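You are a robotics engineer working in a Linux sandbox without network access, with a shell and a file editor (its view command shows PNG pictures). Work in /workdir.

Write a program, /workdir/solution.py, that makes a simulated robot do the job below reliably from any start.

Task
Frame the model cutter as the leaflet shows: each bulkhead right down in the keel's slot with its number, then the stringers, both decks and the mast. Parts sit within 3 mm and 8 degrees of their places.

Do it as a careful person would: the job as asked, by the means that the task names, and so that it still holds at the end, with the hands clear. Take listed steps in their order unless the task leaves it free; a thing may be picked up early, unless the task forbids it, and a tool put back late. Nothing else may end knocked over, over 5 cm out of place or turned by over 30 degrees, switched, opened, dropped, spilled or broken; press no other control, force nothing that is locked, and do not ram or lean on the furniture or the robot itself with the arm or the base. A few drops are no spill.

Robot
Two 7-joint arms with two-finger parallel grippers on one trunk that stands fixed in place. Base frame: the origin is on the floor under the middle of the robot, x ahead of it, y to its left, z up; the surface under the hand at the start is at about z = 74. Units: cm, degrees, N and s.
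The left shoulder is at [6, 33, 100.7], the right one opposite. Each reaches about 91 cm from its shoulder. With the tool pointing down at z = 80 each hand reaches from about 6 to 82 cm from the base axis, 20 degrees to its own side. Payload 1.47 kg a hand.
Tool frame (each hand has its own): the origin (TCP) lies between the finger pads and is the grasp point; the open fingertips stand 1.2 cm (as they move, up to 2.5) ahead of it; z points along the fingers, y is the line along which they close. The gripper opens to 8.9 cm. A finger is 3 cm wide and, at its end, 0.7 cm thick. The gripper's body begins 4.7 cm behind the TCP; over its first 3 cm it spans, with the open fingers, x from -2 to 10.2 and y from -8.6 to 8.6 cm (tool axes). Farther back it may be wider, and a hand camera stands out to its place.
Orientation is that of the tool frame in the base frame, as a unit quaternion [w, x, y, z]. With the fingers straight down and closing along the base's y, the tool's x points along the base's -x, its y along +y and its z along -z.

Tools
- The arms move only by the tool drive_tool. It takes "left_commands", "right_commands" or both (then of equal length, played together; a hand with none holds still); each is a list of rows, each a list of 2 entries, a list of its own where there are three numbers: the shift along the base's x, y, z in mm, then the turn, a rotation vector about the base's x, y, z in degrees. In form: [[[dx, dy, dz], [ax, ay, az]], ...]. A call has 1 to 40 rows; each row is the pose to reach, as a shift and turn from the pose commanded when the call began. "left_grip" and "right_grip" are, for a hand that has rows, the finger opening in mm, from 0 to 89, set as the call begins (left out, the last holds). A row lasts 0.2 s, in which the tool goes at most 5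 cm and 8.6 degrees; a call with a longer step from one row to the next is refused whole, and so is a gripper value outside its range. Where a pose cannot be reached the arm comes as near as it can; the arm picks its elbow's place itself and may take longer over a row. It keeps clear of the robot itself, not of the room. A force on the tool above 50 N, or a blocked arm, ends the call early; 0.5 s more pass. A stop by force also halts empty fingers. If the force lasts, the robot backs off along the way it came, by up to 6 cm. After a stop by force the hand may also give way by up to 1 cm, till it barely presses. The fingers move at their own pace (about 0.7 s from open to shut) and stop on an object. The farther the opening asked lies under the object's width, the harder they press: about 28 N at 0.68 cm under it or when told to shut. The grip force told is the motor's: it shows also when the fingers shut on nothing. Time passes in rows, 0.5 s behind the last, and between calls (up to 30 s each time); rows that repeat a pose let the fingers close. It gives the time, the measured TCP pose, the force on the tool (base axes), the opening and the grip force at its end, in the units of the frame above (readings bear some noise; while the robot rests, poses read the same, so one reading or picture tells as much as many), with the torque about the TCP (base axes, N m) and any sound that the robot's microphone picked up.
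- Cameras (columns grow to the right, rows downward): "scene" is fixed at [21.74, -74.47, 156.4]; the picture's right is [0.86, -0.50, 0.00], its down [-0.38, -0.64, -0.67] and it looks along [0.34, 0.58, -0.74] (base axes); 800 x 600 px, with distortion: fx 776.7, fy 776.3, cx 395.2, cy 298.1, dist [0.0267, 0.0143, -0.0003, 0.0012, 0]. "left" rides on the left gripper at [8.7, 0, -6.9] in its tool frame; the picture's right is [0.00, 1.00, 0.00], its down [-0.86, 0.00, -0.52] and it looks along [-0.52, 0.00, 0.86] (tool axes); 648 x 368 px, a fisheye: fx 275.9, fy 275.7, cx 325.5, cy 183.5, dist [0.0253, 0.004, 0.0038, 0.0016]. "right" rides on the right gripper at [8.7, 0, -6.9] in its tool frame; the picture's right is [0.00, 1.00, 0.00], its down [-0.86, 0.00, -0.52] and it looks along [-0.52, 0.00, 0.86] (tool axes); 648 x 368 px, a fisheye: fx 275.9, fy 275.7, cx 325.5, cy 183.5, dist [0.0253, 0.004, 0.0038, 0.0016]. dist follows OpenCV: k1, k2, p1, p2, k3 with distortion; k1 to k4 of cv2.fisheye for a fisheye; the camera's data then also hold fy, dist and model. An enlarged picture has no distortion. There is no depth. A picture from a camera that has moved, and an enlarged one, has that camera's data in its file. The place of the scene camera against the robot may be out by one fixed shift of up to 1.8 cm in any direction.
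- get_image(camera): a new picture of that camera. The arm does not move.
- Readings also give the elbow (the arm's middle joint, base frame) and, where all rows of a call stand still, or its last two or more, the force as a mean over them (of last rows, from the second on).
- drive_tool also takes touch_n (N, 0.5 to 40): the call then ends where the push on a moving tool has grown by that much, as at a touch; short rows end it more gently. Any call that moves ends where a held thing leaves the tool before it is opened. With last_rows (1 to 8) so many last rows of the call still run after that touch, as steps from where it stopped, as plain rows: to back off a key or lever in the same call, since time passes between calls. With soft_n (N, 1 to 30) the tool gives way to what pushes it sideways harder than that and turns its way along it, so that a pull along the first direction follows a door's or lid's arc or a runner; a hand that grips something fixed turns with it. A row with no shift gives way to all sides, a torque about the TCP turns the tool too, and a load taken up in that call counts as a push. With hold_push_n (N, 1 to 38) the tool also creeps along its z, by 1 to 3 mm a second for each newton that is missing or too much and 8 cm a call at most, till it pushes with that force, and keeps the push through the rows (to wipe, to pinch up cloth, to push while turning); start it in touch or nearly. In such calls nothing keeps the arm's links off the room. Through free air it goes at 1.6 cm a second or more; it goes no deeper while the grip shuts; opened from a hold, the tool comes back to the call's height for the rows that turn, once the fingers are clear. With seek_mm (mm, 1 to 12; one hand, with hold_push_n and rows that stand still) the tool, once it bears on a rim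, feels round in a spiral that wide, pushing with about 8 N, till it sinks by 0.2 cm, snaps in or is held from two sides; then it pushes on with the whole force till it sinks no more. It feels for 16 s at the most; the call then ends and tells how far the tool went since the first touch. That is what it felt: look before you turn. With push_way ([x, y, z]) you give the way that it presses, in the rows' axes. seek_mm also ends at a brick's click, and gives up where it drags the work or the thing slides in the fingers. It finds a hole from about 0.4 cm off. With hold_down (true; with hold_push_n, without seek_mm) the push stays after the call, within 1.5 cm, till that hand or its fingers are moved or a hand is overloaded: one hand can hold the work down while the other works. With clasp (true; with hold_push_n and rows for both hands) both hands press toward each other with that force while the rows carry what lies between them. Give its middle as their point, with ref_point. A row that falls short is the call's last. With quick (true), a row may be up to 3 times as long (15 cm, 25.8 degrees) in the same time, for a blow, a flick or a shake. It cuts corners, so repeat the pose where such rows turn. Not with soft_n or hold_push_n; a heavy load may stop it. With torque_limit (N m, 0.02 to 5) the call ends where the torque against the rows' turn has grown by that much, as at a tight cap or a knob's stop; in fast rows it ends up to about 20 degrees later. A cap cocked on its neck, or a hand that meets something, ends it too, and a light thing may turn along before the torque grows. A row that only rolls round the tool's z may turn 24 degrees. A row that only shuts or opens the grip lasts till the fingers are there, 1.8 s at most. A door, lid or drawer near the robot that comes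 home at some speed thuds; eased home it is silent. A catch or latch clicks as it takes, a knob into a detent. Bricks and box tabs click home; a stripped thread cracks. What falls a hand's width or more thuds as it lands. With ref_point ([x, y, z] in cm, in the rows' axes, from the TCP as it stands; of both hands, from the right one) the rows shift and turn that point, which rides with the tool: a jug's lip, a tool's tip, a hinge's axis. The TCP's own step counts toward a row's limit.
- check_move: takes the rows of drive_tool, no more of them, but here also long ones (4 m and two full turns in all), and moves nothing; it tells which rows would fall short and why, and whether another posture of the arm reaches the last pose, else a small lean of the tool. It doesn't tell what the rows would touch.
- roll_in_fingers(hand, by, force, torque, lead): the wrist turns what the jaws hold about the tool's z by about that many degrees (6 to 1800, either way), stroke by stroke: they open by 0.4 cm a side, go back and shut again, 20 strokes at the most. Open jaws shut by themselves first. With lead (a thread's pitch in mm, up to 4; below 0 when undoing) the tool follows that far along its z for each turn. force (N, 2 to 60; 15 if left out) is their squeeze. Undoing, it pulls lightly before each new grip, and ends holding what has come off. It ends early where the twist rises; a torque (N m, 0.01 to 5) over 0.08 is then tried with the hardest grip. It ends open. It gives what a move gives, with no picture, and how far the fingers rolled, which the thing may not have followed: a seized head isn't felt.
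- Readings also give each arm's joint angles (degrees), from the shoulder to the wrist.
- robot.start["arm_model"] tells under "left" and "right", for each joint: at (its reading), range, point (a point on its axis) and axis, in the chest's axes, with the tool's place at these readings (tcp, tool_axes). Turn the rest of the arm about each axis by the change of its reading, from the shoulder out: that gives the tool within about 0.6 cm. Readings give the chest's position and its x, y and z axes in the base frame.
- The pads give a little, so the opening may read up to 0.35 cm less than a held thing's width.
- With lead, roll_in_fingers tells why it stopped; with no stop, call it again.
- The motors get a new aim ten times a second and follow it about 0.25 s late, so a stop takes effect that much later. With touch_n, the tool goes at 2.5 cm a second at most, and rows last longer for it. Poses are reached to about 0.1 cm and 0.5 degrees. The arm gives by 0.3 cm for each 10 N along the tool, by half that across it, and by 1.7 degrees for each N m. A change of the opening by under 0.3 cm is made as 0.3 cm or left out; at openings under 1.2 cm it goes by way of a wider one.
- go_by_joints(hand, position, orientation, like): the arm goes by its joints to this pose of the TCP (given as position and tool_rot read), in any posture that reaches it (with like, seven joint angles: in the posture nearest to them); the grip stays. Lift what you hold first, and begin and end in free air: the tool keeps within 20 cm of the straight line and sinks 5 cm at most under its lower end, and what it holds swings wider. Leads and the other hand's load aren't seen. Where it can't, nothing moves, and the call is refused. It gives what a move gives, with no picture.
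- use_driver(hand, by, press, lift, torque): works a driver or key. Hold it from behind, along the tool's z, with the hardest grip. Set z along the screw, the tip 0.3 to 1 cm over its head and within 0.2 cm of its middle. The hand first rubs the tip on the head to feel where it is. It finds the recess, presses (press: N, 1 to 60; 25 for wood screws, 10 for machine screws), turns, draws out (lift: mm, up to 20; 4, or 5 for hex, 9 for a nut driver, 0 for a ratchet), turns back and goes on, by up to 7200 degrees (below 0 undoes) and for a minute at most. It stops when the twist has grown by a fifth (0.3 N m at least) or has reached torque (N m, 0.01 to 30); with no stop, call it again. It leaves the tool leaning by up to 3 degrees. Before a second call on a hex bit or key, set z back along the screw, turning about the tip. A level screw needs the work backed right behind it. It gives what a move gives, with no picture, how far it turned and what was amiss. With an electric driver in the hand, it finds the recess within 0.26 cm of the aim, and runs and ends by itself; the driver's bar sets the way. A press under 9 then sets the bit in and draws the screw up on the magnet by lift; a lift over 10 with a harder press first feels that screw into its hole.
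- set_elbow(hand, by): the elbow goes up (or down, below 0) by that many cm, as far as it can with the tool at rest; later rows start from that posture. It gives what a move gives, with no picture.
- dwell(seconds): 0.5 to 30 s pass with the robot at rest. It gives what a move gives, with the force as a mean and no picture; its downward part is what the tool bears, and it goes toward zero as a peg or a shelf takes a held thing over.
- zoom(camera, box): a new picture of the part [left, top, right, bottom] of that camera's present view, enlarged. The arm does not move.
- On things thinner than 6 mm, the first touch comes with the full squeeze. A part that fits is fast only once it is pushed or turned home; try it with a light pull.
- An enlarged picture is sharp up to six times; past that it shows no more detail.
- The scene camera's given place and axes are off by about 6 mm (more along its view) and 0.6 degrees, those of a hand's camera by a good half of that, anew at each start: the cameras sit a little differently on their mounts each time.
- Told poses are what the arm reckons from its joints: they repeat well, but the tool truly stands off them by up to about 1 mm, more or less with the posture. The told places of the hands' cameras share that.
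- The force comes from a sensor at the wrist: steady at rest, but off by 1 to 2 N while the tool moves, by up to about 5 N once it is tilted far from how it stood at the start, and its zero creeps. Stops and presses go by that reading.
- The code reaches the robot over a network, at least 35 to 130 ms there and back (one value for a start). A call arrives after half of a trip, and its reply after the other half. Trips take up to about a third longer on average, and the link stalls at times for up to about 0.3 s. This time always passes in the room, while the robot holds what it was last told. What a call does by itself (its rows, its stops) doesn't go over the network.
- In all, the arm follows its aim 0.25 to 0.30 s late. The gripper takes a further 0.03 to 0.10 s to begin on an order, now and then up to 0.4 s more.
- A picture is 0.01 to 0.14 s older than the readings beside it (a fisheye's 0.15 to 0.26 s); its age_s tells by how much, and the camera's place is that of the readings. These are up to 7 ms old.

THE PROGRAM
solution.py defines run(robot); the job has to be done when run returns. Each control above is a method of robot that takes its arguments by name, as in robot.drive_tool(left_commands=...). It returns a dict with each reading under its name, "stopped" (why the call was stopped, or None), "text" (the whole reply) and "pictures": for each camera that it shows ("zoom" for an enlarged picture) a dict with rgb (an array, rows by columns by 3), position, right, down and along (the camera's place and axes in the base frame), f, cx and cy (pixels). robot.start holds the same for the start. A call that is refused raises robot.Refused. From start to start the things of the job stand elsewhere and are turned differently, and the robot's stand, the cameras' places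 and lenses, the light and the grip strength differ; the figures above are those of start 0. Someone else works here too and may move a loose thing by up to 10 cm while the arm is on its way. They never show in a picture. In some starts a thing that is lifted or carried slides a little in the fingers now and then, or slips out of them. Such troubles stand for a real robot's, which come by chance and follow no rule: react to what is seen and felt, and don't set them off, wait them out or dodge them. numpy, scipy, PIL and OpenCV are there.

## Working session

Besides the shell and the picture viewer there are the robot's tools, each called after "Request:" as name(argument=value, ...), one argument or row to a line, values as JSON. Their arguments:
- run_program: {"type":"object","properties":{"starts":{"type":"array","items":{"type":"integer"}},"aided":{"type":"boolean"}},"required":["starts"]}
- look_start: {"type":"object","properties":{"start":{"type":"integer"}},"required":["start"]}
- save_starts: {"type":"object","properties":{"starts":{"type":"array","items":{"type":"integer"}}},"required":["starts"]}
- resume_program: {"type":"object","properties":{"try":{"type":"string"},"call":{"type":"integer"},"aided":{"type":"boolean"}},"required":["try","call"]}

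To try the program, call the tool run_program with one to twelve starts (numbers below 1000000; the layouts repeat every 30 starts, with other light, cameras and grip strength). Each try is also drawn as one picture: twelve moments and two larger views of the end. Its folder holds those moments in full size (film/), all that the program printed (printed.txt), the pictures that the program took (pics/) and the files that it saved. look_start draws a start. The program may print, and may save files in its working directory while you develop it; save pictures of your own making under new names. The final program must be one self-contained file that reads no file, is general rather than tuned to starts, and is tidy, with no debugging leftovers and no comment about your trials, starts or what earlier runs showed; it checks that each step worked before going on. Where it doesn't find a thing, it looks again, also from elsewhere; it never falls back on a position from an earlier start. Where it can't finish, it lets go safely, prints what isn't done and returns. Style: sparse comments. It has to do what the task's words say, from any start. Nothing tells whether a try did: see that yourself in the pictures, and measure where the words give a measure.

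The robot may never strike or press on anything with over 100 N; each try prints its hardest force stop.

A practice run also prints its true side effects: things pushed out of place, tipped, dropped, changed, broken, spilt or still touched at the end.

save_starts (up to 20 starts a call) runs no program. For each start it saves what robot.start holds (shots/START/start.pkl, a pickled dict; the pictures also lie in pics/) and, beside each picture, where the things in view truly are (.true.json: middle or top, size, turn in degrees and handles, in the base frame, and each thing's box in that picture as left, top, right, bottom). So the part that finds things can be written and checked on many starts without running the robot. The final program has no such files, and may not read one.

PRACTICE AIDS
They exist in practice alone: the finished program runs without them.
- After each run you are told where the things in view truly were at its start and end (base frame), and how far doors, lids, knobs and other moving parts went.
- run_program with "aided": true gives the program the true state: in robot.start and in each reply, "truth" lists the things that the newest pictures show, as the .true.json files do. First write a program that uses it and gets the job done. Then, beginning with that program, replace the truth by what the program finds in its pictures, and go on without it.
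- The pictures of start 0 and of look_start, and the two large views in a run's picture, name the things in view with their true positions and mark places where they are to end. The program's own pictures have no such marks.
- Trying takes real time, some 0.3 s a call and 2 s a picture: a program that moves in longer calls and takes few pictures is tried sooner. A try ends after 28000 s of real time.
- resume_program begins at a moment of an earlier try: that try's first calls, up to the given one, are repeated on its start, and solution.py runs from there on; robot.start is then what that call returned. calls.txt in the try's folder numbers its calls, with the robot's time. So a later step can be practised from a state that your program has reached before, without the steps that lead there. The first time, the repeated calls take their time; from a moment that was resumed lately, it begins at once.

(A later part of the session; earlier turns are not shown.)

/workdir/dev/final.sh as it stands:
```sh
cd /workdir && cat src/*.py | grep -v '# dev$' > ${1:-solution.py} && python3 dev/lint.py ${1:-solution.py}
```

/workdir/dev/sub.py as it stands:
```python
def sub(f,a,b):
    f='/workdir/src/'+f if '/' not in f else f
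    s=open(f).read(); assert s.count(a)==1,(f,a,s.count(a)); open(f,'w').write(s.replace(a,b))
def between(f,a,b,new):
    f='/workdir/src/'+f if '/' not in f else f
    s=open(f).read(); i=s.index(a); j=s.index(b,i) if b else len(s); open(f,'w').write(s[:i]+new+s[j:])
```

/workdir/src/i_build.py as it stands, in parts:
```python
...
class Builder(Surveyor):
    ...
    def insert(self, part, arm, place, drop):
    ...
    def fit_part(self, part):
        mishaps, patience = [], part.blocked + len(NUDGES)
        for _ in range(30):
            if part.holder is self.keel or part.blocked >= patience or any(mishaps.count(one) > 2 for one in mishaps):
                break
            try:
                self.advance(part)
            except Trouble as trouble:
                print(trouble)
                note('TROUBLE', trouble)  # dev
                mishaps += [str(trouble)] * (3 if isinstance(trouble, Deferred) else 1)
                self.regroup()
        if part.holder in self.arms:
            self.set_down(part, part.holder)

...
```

```bash
cd /workdir; sed -n 155,300p runs/033_start69/notes.txt | cut -c1-170
```

```text
[68 626] held first stringer 0.66 [-0 0.01 -0 -0 -0.2 0.08] True
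[68 626]   keel 0.91 [-0.02 0.02 0.01 -0 0 0.02] 336
[68 632]   push [0 0] 0.00 [-0 -0.14 -0.08 -0.2 0.21 0.06] [0.1 0 7.2]
[69 638] SEATED first stringer 0.73 [0 -0.11 -0 0.26 -0.01 -0.1] True
[69 638] PICK second stringer left 0.60 0.80 [-2 0 2.63 0 180 0] 0.00
[70 651] locate second stringer 0.92 [-0.01 -0.11 -0 0 0.02 -0.05] True
[70 659] grasp False 0.80 0.79 [0.01 0.01 -0.1 0.01 -0.1 0.1] [0.5 0.5 0.3]
[71 671] held second stringer 0.81 [0 -0.01 0.21 0.01 -0.28 -0.05] True
[71 671]   keel 0.94 [0.07 -0.13 -0.02 0.01 -0 -0.03] 431
[73 677] measure second stringer 0.94 0.90 (0.70 87) (0.43 146) [-0.16 0.01 -0.05 0.63 0.53 0] True True
[74 688] held second stringer 0.77 [-0 0 -0.01 -0 -0.23 0.05] True
[74 688]   keel 0.93 [0.03 0 0 -0.01 0 0.02] 434
[75 691] held second stringer 0.68 [-0 -0.01 -0.01 -0.01 -0.3 0.07] True
[75 691]   keel 0.86 [-0 0.01 0.03 -0.01 0 0.04] 296
[75 697]   push [0 0] 0.00 [0.13 -0.02 -0.09 0.25 -0.16 -0.2] [-2.4 1.3 7]
[76 704] SEATED second stringer 0.77 [0.34 -0.01 -0 0.02 0.02 -0.02] True
[79 724]   stand keel 0.87 [-0.06 0.09 -0.06 -0.01 0.01 0]
[79 724]   stand rack 0.98 [-0 -0.12 -0.02 -0.05 -0.02 0.01]
[79 724]   identify second stringer 2 0.85 [54.8 -13.14 82.44 1.05 -0.97 -83.95]
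[80 729] SEATED first stringer 0.81 [0.23 0.01 -0.02 -0.18 -0.03 0.2] True
[80 729] SEATED second stringer 0.83 [0.22 -0.01 -0.02 0.15 0.14 0.05] True
[81 735] SEATED first stringer 0.90 [0.24 0.03 -0.02 0.07 0.09 0.18] True
[81 735] SEATED second stringer 0.96 [0.21 -0.04 -0.04 -0.1 0.07 -0.05] True
[84 750]   stand keel 0.88 [-0.02 0.01 0.02 0.02 -0 -0.01]
[84 750]   stand rack 0.99 [0.03 0 -0.01 0 -0 -0.01]
[84 750]   identify first stringer 2 0.88 [60.32 -12.11 82.44 -0.93 -1.06 96.22]
[87 767]   stand keel 0.87 [0.01 0.02 -0 -0.01 -0 -0]
[87 767]   stand rack 0.98 [-0.04 0.01 -0.01 0.01 0.03 -0.05]
[87 767]   identify second stringer 2 0.90 [54.81 -13.13 82.44 0.63 -0.59 -83.98]
[87 767] PICK first stringer right 1.00 0.80 [-2.52 0 2.88 0 168 0] 12.00
[88 775] locate first stringer 0.93 [0.03 -0.01 0 0 -0.05 0.02] True
[88 784] grasp False 0.80 0.79 [-0.03 0 -0.06 -0.08 -0.11 0.04] [0.5 0.3 0.6]
[89 794] held first stringer 0.80 [0 0.01 0.04 0.04 -0.29 0.13] True
[89 794]   keel 0.90 [-0.03 0.02 0.04 0.01 -0.01 -0.01] 288
[91 800] measure first stringer 0.87 0.91 (0.87 113) (0.83 193) [-0.06 0 0.07 -0.16 0.1 -0.09] True True
[92 811] held first stringer 0.86 [-0 -0 0.02 0.02 -0.11 0.03] True
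[92 811]   keel 0.84 [-0 -0.03 0 0 -0.01 -0.02] 289
[93 815] held first stringer 0.84 [-0 0 0.03 0.01 -0.16 0.04] True
[93 815]   keel 0.94 [0.04 0.02 -0.03 0.01 0 0.04] 233
[93 820]   push [0 0] 0.00 [-0.03 0.15 -0.09 0.27 -0.01 -0.18] [-0.3 -0.6 7.9]
[94 826] SEATED first stringer 0.89 [-0 0.04 -0.01 -0.1 -0.01 -0.09] True
[94 826] PICK second stringer right 1.00 0.80 [-2.52 0 2.88 0 168 0] 12.00
[95 831] locate second stringer 0.87 [-0 0.02 -0 -0 -0.02 -0.03] True
[95 839] grasp False 0.80 0.79 [-0.04 -0.03 -0.1 -0.05 0.08 0.13] [0.5 0.2 0.7]
[96 844] held second stringer 0.74 [-0 0.01 0.01 0.03 0.04 0.08] True
[96 844]   keel 0.92 [-0.01 0.01 0.04 0.03 -0.01 0.05] 372
[98 851] measure second stringer 0.91 0.89 (0.68 112) (0.87 193) [-0.04 0.01 0.05 0.09 0.24 -0.03] True True
[99 863] held second stringer 0.65 [0 -0 0.03 0.02 -0.01 -0] True
[99 863]   keel 0.92 [0.02 0 -0.01 0.01 -0.01 -0] 366
[100 867] held second stringer 0.75 [-0 0 0.02 0.01 -0.03 0.08] True
[100 867]   keel 0.92 [-0 -0.02 -0.03 -0.03 0.01 -0.07] 236
[100 872]   push [0 0] 0.00 [-0.05 0.02 -0 0.03 0.11 -0.11] [0 -0.1 1.3]
[101 878] SEATED second stringer 0.78 [-0.02 0.03 -0.01 -0.06 -0.11 -0.07] True
[102 883] SEATED first stringer 0.85 [-0.01 0.02 -0 -0.03 0.15 0.09] True
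[102 883] SEATED second stringer 0.80 [-0.03 0.04 -0.03 0.13 0.19 0.03] True
[102 883] PICK fore deck left 0.00 2.80 [1.75 0 2.93 0 180 0] 0.00
[103 895] locate fore deck 0.98 [0.01 0.09 -0 0.07 -0.01 -0.04] True
[103 905] grasp False 2.80 2.79 [-0.01 0.02 -0.12 -0.23 -0.03 0.17] [0.7 0.6 -0.5]
[104 915] held fore deck 0.95 [0.02 -0 -0.01 -0.01 0.03 0.03] True
[104 915]   keel 1.00 [0.09 -0.14 0.01 -0.05 -0 -0.05] 319
[105 919] held fore deck 0.95 [0.02 0 -0.01 0.02 -0.04 0.02] True
[105 919]   keel 0.99 [0.02 0.04 0.01 -0.02 0.01 0.02] 295
[105 924]   push [0 0] 0.00 [0.07 0.02 -0 0.14 0.04 -0.17] [0.5 0.8 0.6]
[106 930] SEATED fore deck 0.99 [-0 0.05 0.01 -0.04 0.08 -0.11] True
[106 930] PICK aft deck right 0.00 2.80 [-1.55 0 2.93 0 180 0] 0.00
[107 943] locate aft deck 0.96 [0.04 0.11 -0.02 -0.05 0.02 -0.03] True
[107 953] grasp False 2.80 2.79 [0 -0.07 -0.09 0.19 -0.06 -0.13] [0.1 -0.1 0.5]
[108 961] held aft deck 0.86 [-0.01 0.01 0.01 -0.04 -0.12 0.02] True
[108 961]   keel 0.97 [-0.08 0.13 -0.03 0.06 0.03 0] 332
[109 965] held aft deck 0.89 [-0.01 0.01 0.01 -0.05 -0.1 0.06] True
[109 965]   keel 1.00 [-0 0.03 0.02 0.01 -0.01 -0.07] 99
[109 970]   push [0 0] 0.00 [0.02 0.06 0.01 -0.19 -0.18 -0.14] [0.3 0.1 0.9]
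[110 976] SEATED aft deck 1.00 [0.02 0.05 -0 -0.05 -0.02 -0.16] True
[111 981] SEATED fore deck 0.93 [0 0.02 0.01 -0.06 0.02 -0.16] True
[112 984] SEATED first stringer 0.81 [-0.01 0.02 0 0.02 0.1 0.03] True
[112 984] SEATED second stringer 0.80 [-0.03 0.04 -0.02 0.13 0.16 0.01] True
[113 989] SEATED aft deck 0.93 [0.02 0.02 0.01 -0.11 0.11 -0.18] True
[113 989] PICK mast right 0.00 0.80 [0 0 11.78 0 180 0] 0.04
[114 994] locate mast 0.91 [0.05 0.06 0 0 0.05 -0.01] True
[114 994]   rack 0.81 [-0 0.05 0.06 0.05 0 0.04]
[114 1003] grasp False 0.80 0.79 [0.04 -0.02 -0.08 -0.12 0.06 0.2] [0.4 0 0.2]
[115 1011] held mast 0.73 [0.1 0.01 -0.07 -0.04 0.02 -0] True
[115 1011]   keel 0.87 [-0.04 -0.1 0 0.02 0.01 0.12] 828
[116 1015] held mast 0.74 [-0.19 0.01 0.07 -0.05 0.66 0] True
[116 1015]   keel 0.84 [0.02 0.02 -0 -0.01 -0.01 0.01] 724
[118 1023] measure mast 0.85 0.95 (0.77 78) (0.95 66) [-0.09 0.03 0.3 0.09 0.25 -0] True True
[119 1032] held mast 0.72 [-0.05 0.01 0.28 0.03 -0.12 -0] True
[119 1032]   keel 0.89 [-0.01 -0.01 0.02 -0.01 0.01 0] 820
[120 1035] held mast 0.70 [-0.19 0 0.35 0.01 0.31 -0] True
[120 1035]   keel 0.83 [0.03 0.01 -0 -0.01 -0.01 0.02] 724
[120 1042]   push [0 0] 0.00 [0.08 0.05 0.25 0.06 -0.09 -0.33] [1.1 0 0.5]
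[121 1047] SEATED mast 0.48 [0.6 0.1 0.8 -0.29 -0.03 0] True
[124 1065]   stand keel 0.87 [-0 -0.02 -0.01 -0.03 0.01 -0.03]
[124 1065]   stand rack 0.98 [-0.02 -0.01 0.02 0.01 0.02 -0.03]
[124 1065]   identify mast 2 0.95 [57.33 -10.63 81.04 -1.19 3.03 6.13]
[124 1065] PICK mast right 0.00 0.80 [0 0 11.78 176.54 -35.12 0] 3.26
[125 1072] locate mast 0.79 [-0.02 -0.02 0 -0.03 -0.01 -0.08] True
[125 1080] grasp False 0.80 0.79 [-0.02 0.02 -0.1 -0.1 0.14 -0.11] [0.5 0.1 0.3]
[126 1087] held mast 0.78 [0 0.01 0.03 0.06 -0.15 -0] True
[126 1087]   keel 0.85 [0 -0 0.01 0.03 -0.02 0.02] 696
[128 1092] measure mast 0.84 0.72 (0.73 90) (0.76 67) [0.03 -0 -0.02 0.1 0 0] True True
[129 1102] held mast 0.76 [-0 0 -0 -0.01 -0.19 -0] True
[129 1102]   keel 0.84 [0 -0.01 0.01 -0 -0.01 -0.01] 701
[130 1106] held mast 0.78 [-0 0 -0 0 -0.2 0] True
[130 1106]   keel 0.81 [-0.01 0.02 -0 0 0.01 0.01] 605
[130 1112]   push [0 0] 0.00 [-0.18 -0.02 0.04 0 0.34 0.12] [0.7 -0.2 0.7]
[131 1118] SEATED mast 0.32 [-0.01 -0.03 -0 0.09 0.05 -0.01] True
[134 1135]   stand keel 0.87 [0.02 -0 -0.03 -0 0.02 -0.02]
[134 1135]   stand rack 0.98 [0.01 0 -0.02 -0.02 -0.04 0.07]
[134 1135]   identify mast 2 0.95 [57.35 -10.64 81.01 -4.22 0.02 -173.9]
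[134 1135] PICK mast right 0.00 0.80 [0 0 11.78 180 0 0] 2.77
[135 1142] locate mast 0.78 [-0.02 -0.03 -0 -0.04 0.01 -0.07] True
[135 1150] grasp False 0.80 0.77 [0.05 0.03 -0.09 0.02 0.12 0.07] [0.5 0.1 0.5]
[136 1154] held mast 0.79 [-0 0.01 0.02 0.04 -0.3 0] True
[136 1154]   keel 0.88 [-0.02 -0.02 0.02 0 -0.01 0.02] 825
[138 1160] measure mast 0.87 0.93 (0.67 87) (0.82 68) [-0.06 -0 -0 0.05 0.46 0] True True
[139 1169] held mast 0.74 [-0 0 -0 0.02 -0.12 0] True
[139 1169]   keel 0.88 [-0 -0 -0 -0 0 -0.01] 824
[140 1172] held mast 0.68 [-0 0 -0 0.02 -0.15 0] True
[140 1172]   keel 0.83 [-0 0.02 -0.02 0 -0.01 -0.01] 724
[140 1179]   push [0 0] 0.00 [-0.18 0.05 0.05 0.17 0.25 -0.21] [0.8 -0.3 1.2]
[141 1185] SEATED mast 0.82 [0 0.04 -0 -0.13 0.02 -0] True
[142 1189] SEATED fore deck 0.93 [0.01 0.02 0.01 -0.05 0.01 -0.13] True
[143 1194] SEATED first stringer 0.84 [-0.01 0.01 -0 -0.1 0.11 0.06] True
[143 1194] SEATED second stringer 0.81 [-0.03 0.04 -0.03 0.13 0.18 0.01] True
[143 1194] SEATED mast 0.82 [0.01 0.03 -0 -0.13 0.05 0.01] True
[144 1201] SEATED aft deck 0.92 [0.02 0.02 0.01 -0.13 0.13 -0.16] True
```

```bash
cd /workdir; cat runs/033_start69/printed.txt | cut -c1-250 | tail -50
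```

```text
the cutter is framed
145 pics 112 s cpu
```

```bash
cd /workdir; python3 - <<'E'
import sys; sys.path.insert(0,'dev')
from sub import sub
sub('src/i_build.py','''        except Trouble as trouble:
            print(f"giving up: {trouble}")''','''        except Exception as trouble:
            print(f"giving up: {trouble}")''')
E
bash dev/final.sh; wc -l solution.py; grep -n "#" solution.py; grep -n "note(\|LOG\|WORLD\|show(\|open(\|truth\|pickle" solution.py; tail -15 solution.py
```

```text
2300 lines
2299 solution.py
18:# ---------------------------------------------------------------- rigid motions
117:# ---------------------------------------------------------------- edge models
264:# ---------------------------------------------------------------- the kit
269:# Number: width, height and fullness of the section.
273:# Outlines of the numbers on the keel's board, in tenths of a millimetre.
377:# ---------------------------------------------------------------- pictures and model fitting
825:# ---------------------------------------------------------------- the arms
1020:# ---------------------------------------------------------------- things and how they can be held
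1152:        grip.cost += 0.6 * (grip.tool[0, 0] * grip.tool[0, 3] < 0)  # The camera would not see the nearer end.
1226:# ---------------------------------------------------------------- the bench, and moving about over it
1397:# ---------------------------------------------------------------- finding things
1645:# ---------------------------------------------------------------- choosing grips
1770:        tries = self.part.attempts  # Repeated tries are given other poses.
1781:# ---------------------------------------------------------------- pushing a fallen part into the open
1936:# ---------------------------------------------------------------- building
            arm.grip(arm.opening + 2)
            part.lose()
        self.regroup()
        self.park(arm)


def run(robot):
    builder = Builder(robot)
    for step in [builder.build] + [functools.partial(builder.stand_clear, arm) for arm in builder.arms]:
        try:
            step()
        except Exception as trouble:
            print(f"giving up: {trouble}")
    missing = [part.name for part in builder.parts if part.holder is not builder.keel]
    print("not done: " + ", ".join(missing) if missing else "the cutter is framed")
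```

```bash
cd /workdir; cat src/e_things.py src/h_plan.py
```

```text
# ---------------------------------------------------------------- things and how they can be held

class Thing:
    """`offset` is its pose on its holder (an arm, the rack or the keel), or in the base frame if it has none."""

    def __init__(self, name, shape):
        self.name, self.shape = name, shape
        self.cloud, self.corners = shape.surface(), shape.corners()
        self.middle = (self.corners.min(0) + self.corners.max(0)) / 2
        self.holder = self.offset = self.last_seen = None

    @property
    def pose(self):
        return self.offset if self.holder is None else self.holder.pose @ self.offset

    @property
    def centre(self):
        return apply(self.pose, self.middle)

    def put(self, pose, holder=None):
        self.holder, self.offset = holder, pose if holder is None else inverse(holder.pose) @ pose

    def lose(self):
        if self.offset is not None:
            self.last_seen, self.holder, self.offset = self.centre, None, None


class Part(Thing):
    """`seats` are its poses on the keel. It can catch up to `mouth` above them; from under `slack` it drops home."""

    def __init__(self, name, shape, grips, seats, symmetries, hues, mouth, slack=0.0, axis=None):
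        super().__init__(name, shape)
        self.grips = [grip for grip in grips if grip.suits(self.cloud)]
        self.seats, self.symmetries, self.mouth, self.slack, self.axis = seats, symmetries, mouth, slack, axis
        self.hues, self.painted, self.ends = hues, np.zeros(len(self.cloud), bool), None
        self.haunts, self.pushed, self.gripped = [], [], None
        self.in_doubt, self.measured, self.attempts, self.blocked = False, False, 0, 0

    def fits(self, place, pose):
        """Whether the part, at this pose, is as good as in that place."""
        angle = gap(place, pose)[1] if len(self.symmetries) <= 4 else angle_between(place[:3, 2], pose[:3, 2])
        return np.linalg.norm(apply(place, self.middle) - apply(pose, self.middle)) < 0.2 and angle < 4

    def anchored(self, views, pose, others=None):
        """A stringer's long edges would fit anywhere along it, so one of its ends has to show as well."""
        return not self.ends or any(support([view], self.ends, pose @ shift(x), others, 1.5, 8)[0] >= 0.4
                                    for view in views for x in spread(0.12, 0.04))

    def shun(self, grip):
        """Makes a grip that has failed, and those like it, less likely to be chosen."""
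        for other in self.grips:
            alike = other is grip or (grip.width > 2 and abs(other.width - grip.width) < 0.1)
            other.cost += 2 * alike + 1.5 * (np.linalg.norm((other.tool - grip.tool)[:3, 3]) < 2.5)


class Grip:
    """A pose of the tool in the part's frame, the fingers' width, how poor a hold that is and how far it may be off."""

    def __init__(self, tool, width, cost=0.0, play=0.14):
        self.tool, self.width, self.cost, self.play = tool, width, cost, play

    def suits(self, points):
        """Whether both pads, and nothing else of the hand, meet a part with these points."""
        x, y, z = apply(inverse(self.tool), points).T
        between = y[(np.abs(x) < 1.4) & (np.abs(z - tip_length(self.width) + 1.65) < 1.45)]
        return (min(between.max(initial=0), -between.min(initial=0)) > self.width / 2 - 0.12
                and clearance(hand_boxes(self.width + 0.3), self.tool, points) > 0.05)


def grips_at(tips, approach, closing, width, leans=(0,), cost=0.0):
    """Grips whose fingers come along `approach`, or lean from it, and end at this point of the part."""
    frame = frame_of(tips, [np.cross(closing, approach), closing, approach])
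    return [Grip(frame @ shift(z=-1.5 * abs(np.sin(np.radians(lean)))) @ turn(Z, flip) @ turn(Y, lean)
                 @ shift(z=-tip_length(width)), width, cost + abs(lean) / 30) for flip in (0, 180) for lean in leans]


def face_grips(shape, middle, step, depths):
    """Grips by the faces of the shape's first prism, from all round its rim."""
    frame, outline, low, high = shape.solids[0]
    hull, grips = cv2.convexHull(np.float32(outline)), []
    for angle, aside in itertools.product(range(0, 360, step), (0, 2.6, -2.6)):
        across, inward, normal = (frame @ turn(Z, angle))[:3, :3].T
        line = middle + aside * across + spread(7, 0.05)[:, None] * inward
        line = line[[cv2.pointPolygonTest(hull, point, False) >= 0 for point in apply(inverse(frame), line)[:, :2]]]
        for depth in depths:
            if 0.05 * len(line) > depth + 0.3:
                grips += grips_at(line[0] + depth * inward, inward, normal, high - low,
                                  cost=0.7 * (3.3 - depth) + 0.6 * abs(aside))
    return grips


def edge_grips(shape, middle):
    """Grips across the shape's first prism, wherever the fingers meet its rim squarely and opposite each other."""
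    frame, _, low, high = shape.solids[0]
    points, grips = shape.surface(0.12), []
    points = points[np.abs((points - middle) @ frame[:3, 2]) < (high - low) / 2] - middle
    for angle, aside in itertools.product(range(0, 180, 15), spread(3.3, 1.1)):
        across, closing, normal = (frame @ turn(Z, angle))[:3, :3].T
        x, y = points @ across - aside, points @ closing
        pads, wider = np.abs(x) < 1.45, np.abs(x) < 1.95
        near, far = y[pads].min(initial=9), y[pads].max(initial=-9)
        if not 3 < far - near < 8:
            continue
        slant = 2 * max(near - y[wider].min(), y[wider].max() - far)
        skew = np.abs(x[pads & (y < near + 0.03), None] - x[pads & (y > far - 0.03)]).min() / (far - near)
        if slant < 0.27 and skew < 0.14:
            centre = middle + aside * across + (near + far) / 2 * closing
            cost = 1.5 + 0.3 * abs(aside) + 5 * slant + 10 * skew + 0.5 * (angle % 90 > 0)
            for side in (normal, -normal):
                grips += grips_at(centre + side, side, closing, far - near, (0, 20, -20, 40, -40), cost)
                grips += grips_at(centre + ((high - low) / 2 - 0.03) * side, side, closing, far - near, cost=cost + 1)
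    return grips


PALE, RED, MIXED = (-1, 0.18), (0.14, 1), (-1, 1)
LEANS = (0, 12, -12, 24, -24, 40, -40)
UPRIGHT = [np.eye(4), turn(Z, 180)]


def bulkhead(number):
    shape, middle = bulkhead_shape(number), vec(0, 0, -2.7)
    grips = face_grips(shape, middle, 15, (3.3, 2.6, 1.9, 1.2)) + edge_grips(shape, middle)
    seat = flat(slot_of(number), 0, DECK_LEVEL, 90)
    return Part(f"bulkhead {number}", shape, grips, [seat], UPRIGHT, PALE, BULKHEADS[number][1] - 2.2, 1.45)


def stringer(name):
    grips = []
    for (x, cost), end, side in itertools.product(((2, 0.6), (6, 2), (9, 9)), (1, -1), (1, -1)):
        grips += grips_at((x * end, 0, 0.7 + 0.55 * side), side * Z, Y, 0.8, LEANS, cost)
        grips += grips_at((x * end, 0.3 * side, 0.7), side * Y, Z, 1.4, LEANS, cost)
    for grip in grips:
        grip.cost += 0.6 * (grip.tool[0, 0] * grip.tool[0, 3] < 0)  # The camera would not see the nearer end.
    seats = [shift(0, y, DECK_LEVEL - 0.7) for y in (2.8, -2.8)]
    symmetries = UPRIGHT + [about(0.7 * Z, turn(axis, 180)) for axis in (X, Y)]
    part = Part(name, stringer_shape(), grips, seats, symmetries, RED, 0.7, axis=X)
    part.ends = part.shape.across(X)
    return part


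def deck(name, half_outline, house, middle):
    shape = deck_shape(half_outline, house)
    grips = grips_at((house, 0, 0.45), -Z, Y, 2.8, LEANS) + grips_at((house, 0, 0.45), -Z, X, 3.7, LEANS, 0.5)
    grips += edge_grips(shape, 0.15 * Z) + face_grips(shape, 0.15 * Z, 30, (2.0, 1.2))
    return Part(name, shape, grips, [shift(middle, 0, DECK_LEVEL)], [np.eye(4)], MIXED, 0.6)


def mast():
    symmetries, grips = [turn(Z, yaw) for yaw in range(0, 360, 45)], []
    for outward, closing, _ in [turn(Z, yaw)[:3, :3].T for yaw in np.arange(0, 360, 22.5)]:
        grips += grips_at((0, 0, 9.3), -Z, closing, 0.8, (0, 12, 24, 40))
        for height, depth in itertools.product((7.5, 10, 4.5, 1.5), (0.3, 1.2)):
            grips += grips_at(height * Z - depth * outward, -outward, closing, 0.8, (0, 25, -25, 45, -45),
                              2 - depth + abs(height - 7.5) / 4)
    part = Part("mast", mast_shape(), grips, [shift(-2, 0, 7.0)], symmetries, PALE, 1.6, axis=Z)
    part.painted = part.cloud[:, 2] > 12.6
    return part


def together(things, edges=False):
    shape = Shape()
    for thing in things:
        shape.add(thing.shape, thing.pose, edges)
    return shape


def level(pose, z=TABLE):
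    return flat(pose[0, 3], pose[1, 3], z, heading(pose[:3, 0]))


def around(point, distance):
    return point + distance * np.r_[np.eye(3), -np.eye(3)]


def box_offsets(boxes, pose, points, reach):
    """Axis by axis: the offsets of the points within reach from the boxes' middles, and the boxes' half sizes."""
    local = np.float32(pose[:3, :3].T @ points.T - (pose[:3, 3] @ pose[:3, :3])[:, None])
    low, high = np.float32(boxes).transpose(1, 2, 0)[..., None]
    local = local[:, np.all((local > low.min(1) - reach) & (local < high.max(1) + reach), 0)]
    return zip(local[:, None] - (low + high) / 2, (high - low) / 2)


def clearance(boxes, pose, points):
    """How far the nearest of the points is from boxes that are given in the frame `pose`."""
    gaps = (np.abs(offset) - half for offset, half in box_offsets(boxes, pose, points, 3))
    return functools.reduce(np.maximum, gaps).min(initial=3)


def swollen(boxes, by):
    return boxes + ((-by,), (by,))


def separation(boxes, pose, other_boxes, other_pose):
    """How far apart two sets of boxes are, at the least."""
    ours, theirs = pose[:3, :3].T, other_pose[:3, :3].T
    axes = np.r_[ours, theirs, np.cross(ours[:, None], theirs).reshape(9, 3)]
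    axes = unit(axes[np.linalg.norm(axes, axis=1) > 1e-3])
    apart = np.abs((apply(pose, boxes.mean(1))[:, None] - apply(other_pose, other_boxes.mean(1))) @ axes.T)
    spans = np.ptp(boxes, axis=1) @ np.abs(ours @ axes.T), np.ptp(other_boxes, axis=1) @ np.abs(theirs @ axes.T)
    return (apart - (spans[0][:, None] + spans[1]) / 2).max(2).min()


def box_corners(boxes):
    return np.stack([boxes[:, ends, range(3)] for ends in itertools.product((0, 1), repeat=3)]).reshape(-1, 3)


# ---------------------------------------------------------------- choosing grips

HOVER = 8.0
GAPE = 1.3
RELEASE = 0.8
MEETINGS = [(44, 4), (44, -12), (54, 4)]


def tilt(pose):
    return np.degrees(np.arccos(max(min(-pose[2, 2], 1), -1)))


def closing_boxes(width, gape):
    return np.r_[hand_boxes(width), hand_boxes(min(width + gape, 8.9))]


class Plan:
    """The ways in which a part can get to its place, from where it lies or from the hand that has it."""

    def __init__(self, bench, part, pose=None, without=()):
        self.bench, self.part, self.pose = bench, part, part.pose if pose is None else pose
        self.points, self.places = bench.obstacles(part, *without), bench.places(part)
        extent = apply(self.pose, part.corners)
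        self.beside = self.points[np.all((self.points > extent.min(0) - 2) & (self.points < extent.max(0) + 2), 1)]
        self.beyond = max(bench.overreach(apply(self.pose, part.middle)) + 2.5, 0)
        for name in ("has_room", "can_take", "drop", "finishers"):
            setattr(self, name, functools.lru_cache(None)(getattr(self, name)))

    def strain(self, arm, pose):
        """How awkward a pose is: leaning, far back, with the camera outward, or on the other arm's side."""
        position = pose[:3, 3]
        outward = pose[:3, 0] @ unit(position - self.bench.keel.pose[:3, 3] + 10 * X)
        return (tilt(pose) / 20 + 0.4 * outward + max(self.bench.overreach(position) + 3, 0) / 2
                + 0.5 * (arm is not self.bench.nearer_arm(position)))

    def free(self, boxes, pose, margin, beyond=0.0):
        corners = apply(pose, box_corners(boxes))
        return (corners[:, 2].min() > TABLE + margin and self.bench.overreach(corners) < beyond
                and all(clearance(boxes, pose, points) > margin for points in (self.beside, self.points))
                and self.bench.fenced(boxes, pose) > 0)

    def has_room(self, grip):
        pose = self.pose @ grip.tool
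        return (self.free(closing_boxes(grip.width, GAPE), pose @ shift(z=-0.25), 0.1, self.beyond)
                and self.free(hand_boxes(8.9), pose @ shift(z=-HOVER), 0.5, self.beyond))

    def can_take(self, arm, grip):
        pose = self.pose @ grip.tool
        return self.has_room(grip) and arm.reaches(pose, pose @ shift(z=-HOVER), shift(z=HOVER) @ pose)

    def drop(self, arm, grip, k):
        """How far over the k-th place the fingers have to let go; None if that is too far or out of reach."""
        pose, boxes = self.bench.keel.pose @ self.places[k] @ grip.tool, closing_boxes(grip.width, RELEASE)

        def free(height):
            return self.free(boxes, shift(z=height) @ pose @ shift(z=grip.play), 0.02 + 0.4 * grip.play)

        if not (all(free(self.part.slack + up) for up in (0, 2, 4)) and arm.reaches(pose, shift(z=HOVER) @ pose)):
            return None
        heights = np.r_[np.arange(self.part.slack, 0, -0.1), 0]
        return min(itertools.takewhile(free, heights))

    def endings(self, arm, grip):
        """The places at which this grip has the hand fairly upright, each with its cost."""
        poses = [(self.bench.keel.pose @ place @ grip.tool, k) for k, place in enumerate(self.places)]
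        return [(self.strain(arm, pose), k) for pose, k in poses if tilt(pose) < 62]

    def landing(self, arm, grip):
        """The best place for a part held like this and the height to let go at, or None."""
        for _, k in sorted(self.endings(arm, grip)):
            if self.drop(arm, grip, k) is not None:
                return self.places[k], self.drop(arm, grip, k)
        return None

    def finishers(self, arm):
        """The best grips with which this arm can fit the part."""
        ways = [(grip.cost + min(ends)[0], grip) for grip in self.part.grips if (ends := self.endings(arm, grip))]
        return list(itertools.islice((grip for _, grip in sorted(ways, key=first_item) if self.landing(arm, grip)), 40))

    def takes(self):
        """The arms and grips that have the hand fairly upright where the part lies, each with its cost."""
        return [(grip.cost + self.strain(arm, pose), arm, grip) for grip in self.part.grips
                if tilt(pose := self.pose @ grip.tool) < 62 for arm in self.bench.arms]

    def takeable(self):
        return any(self.can_take(arm, grip) for grip in self.part.grips if tilt(self.pose @ grip.tool) < 62
                   for arm in self.bench.arms)

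    def first_grip(self):
        """The arm and the grip to pick the part up with, or None. Each handover that it needs counts against a grip."""
        takes = sorted(self.takes(), key=first_item)
        usable = list(itertools.islice((take for take in takes if self.can_take(*take[1:])), 24))
        ways = [(cost + more, arm, grip, 0, k) for cost, arm, grip in takes for more, k in self.endings(arm, grip)]
        ways += [(cost + 8 * hops, arm, grip, hops, None) for hops in (1, 2) for cost, arm, grip in usable]
        for _, arm, grip, hops, k in sorted(ways, key=first_item):
            if self.can_take(arm, grip):
                if (self.handover(arm, grip, hops) if hops else self.drop(arm, grip, k)) is not None:
                    return arm, grip
        return usable[0][1:] if usable else None

    def handover(self, giver, held, hops):
        """The other hand's grip and a pose of the part for passing it on, if that many handovers lead to its place."""
        taker = self.bench.other(giver)
        grips = self.finishers(taker) if hops == 1 else sorted(self.part.grips, key=lambda grip: grip.cost)
        giving = closing_boxes(held.width, GAPE)
        for grip in grips:
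            if (separation(giving, held.tool, closing_boxes(grip.width, GAPE), grip.tool) > 0.35
                    and separation(giving, held.tool, hand_boxes(8.9), grip.tool @ shift(z=-HOVER)) > 1
                    and (hops == 1 or self.handover(taker, grip, 1))):
                meeting = self.meeting({giver: held, taker: grip})
                if meeting is not None:
                    return grip, meeting
        return None

    def meeting(self, grips):
        """A pose of the part in free air at which each arm can have its grip, or None."""
        right, left = (apply(grips[arm].tool, -20 * Z) for arm in self.bench.arms)
        facing, ways = swivel(left - right, Y) @ shift(*-self.part.middle), []
        for roll, yaw in itertools.product(range(0, 360, 30), (0, 25, -25)):
            pose = turn(Z, yaw) @ turn(Y, roll) @ facing
            tilts = [tilt(pose @ grip.tool) for grip in grips.values()]
            if max(tilts) < 100:
                ways += [(sum(tilts) / 30 + abs(yaw) / 40 + height / 6 + k, shift(*spot, TABLE + height) @ pose)
                         for k, spot in enumerate(MEETINGS) for height in (17, 23, 30)]
        load, hand = np.array([(self.part.corners.min(0), self.part.corners.max(0))]), hand_boxes(8.9)
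        tries = self.part.attempts  # Repeated tries are given other poses.
        ways = [(cost + tries // 2 * np.sin(k * tries), pose) for k, (cost, pose) in enumerate(ways)]
        for _, pose in sorted(ways, key=first_item)[:80]:
            tools = [(arm, pose @ grip.tool, pose @ grip.tool @ shift(z=-HOVER)) for arm, grip in grips.items()]
            if (self.free(load, pose, 2.5) and all(self.free(hand, tool, 2.5) for _, tool, _ in tools)
                    and all(self.bench.aloft(apply(tool, box_corners(hand))) for _, tool, _ in tools)
                    and all(arm.reaches(*poses) for arm, *poses in tools)):
                return pose
        return None
```

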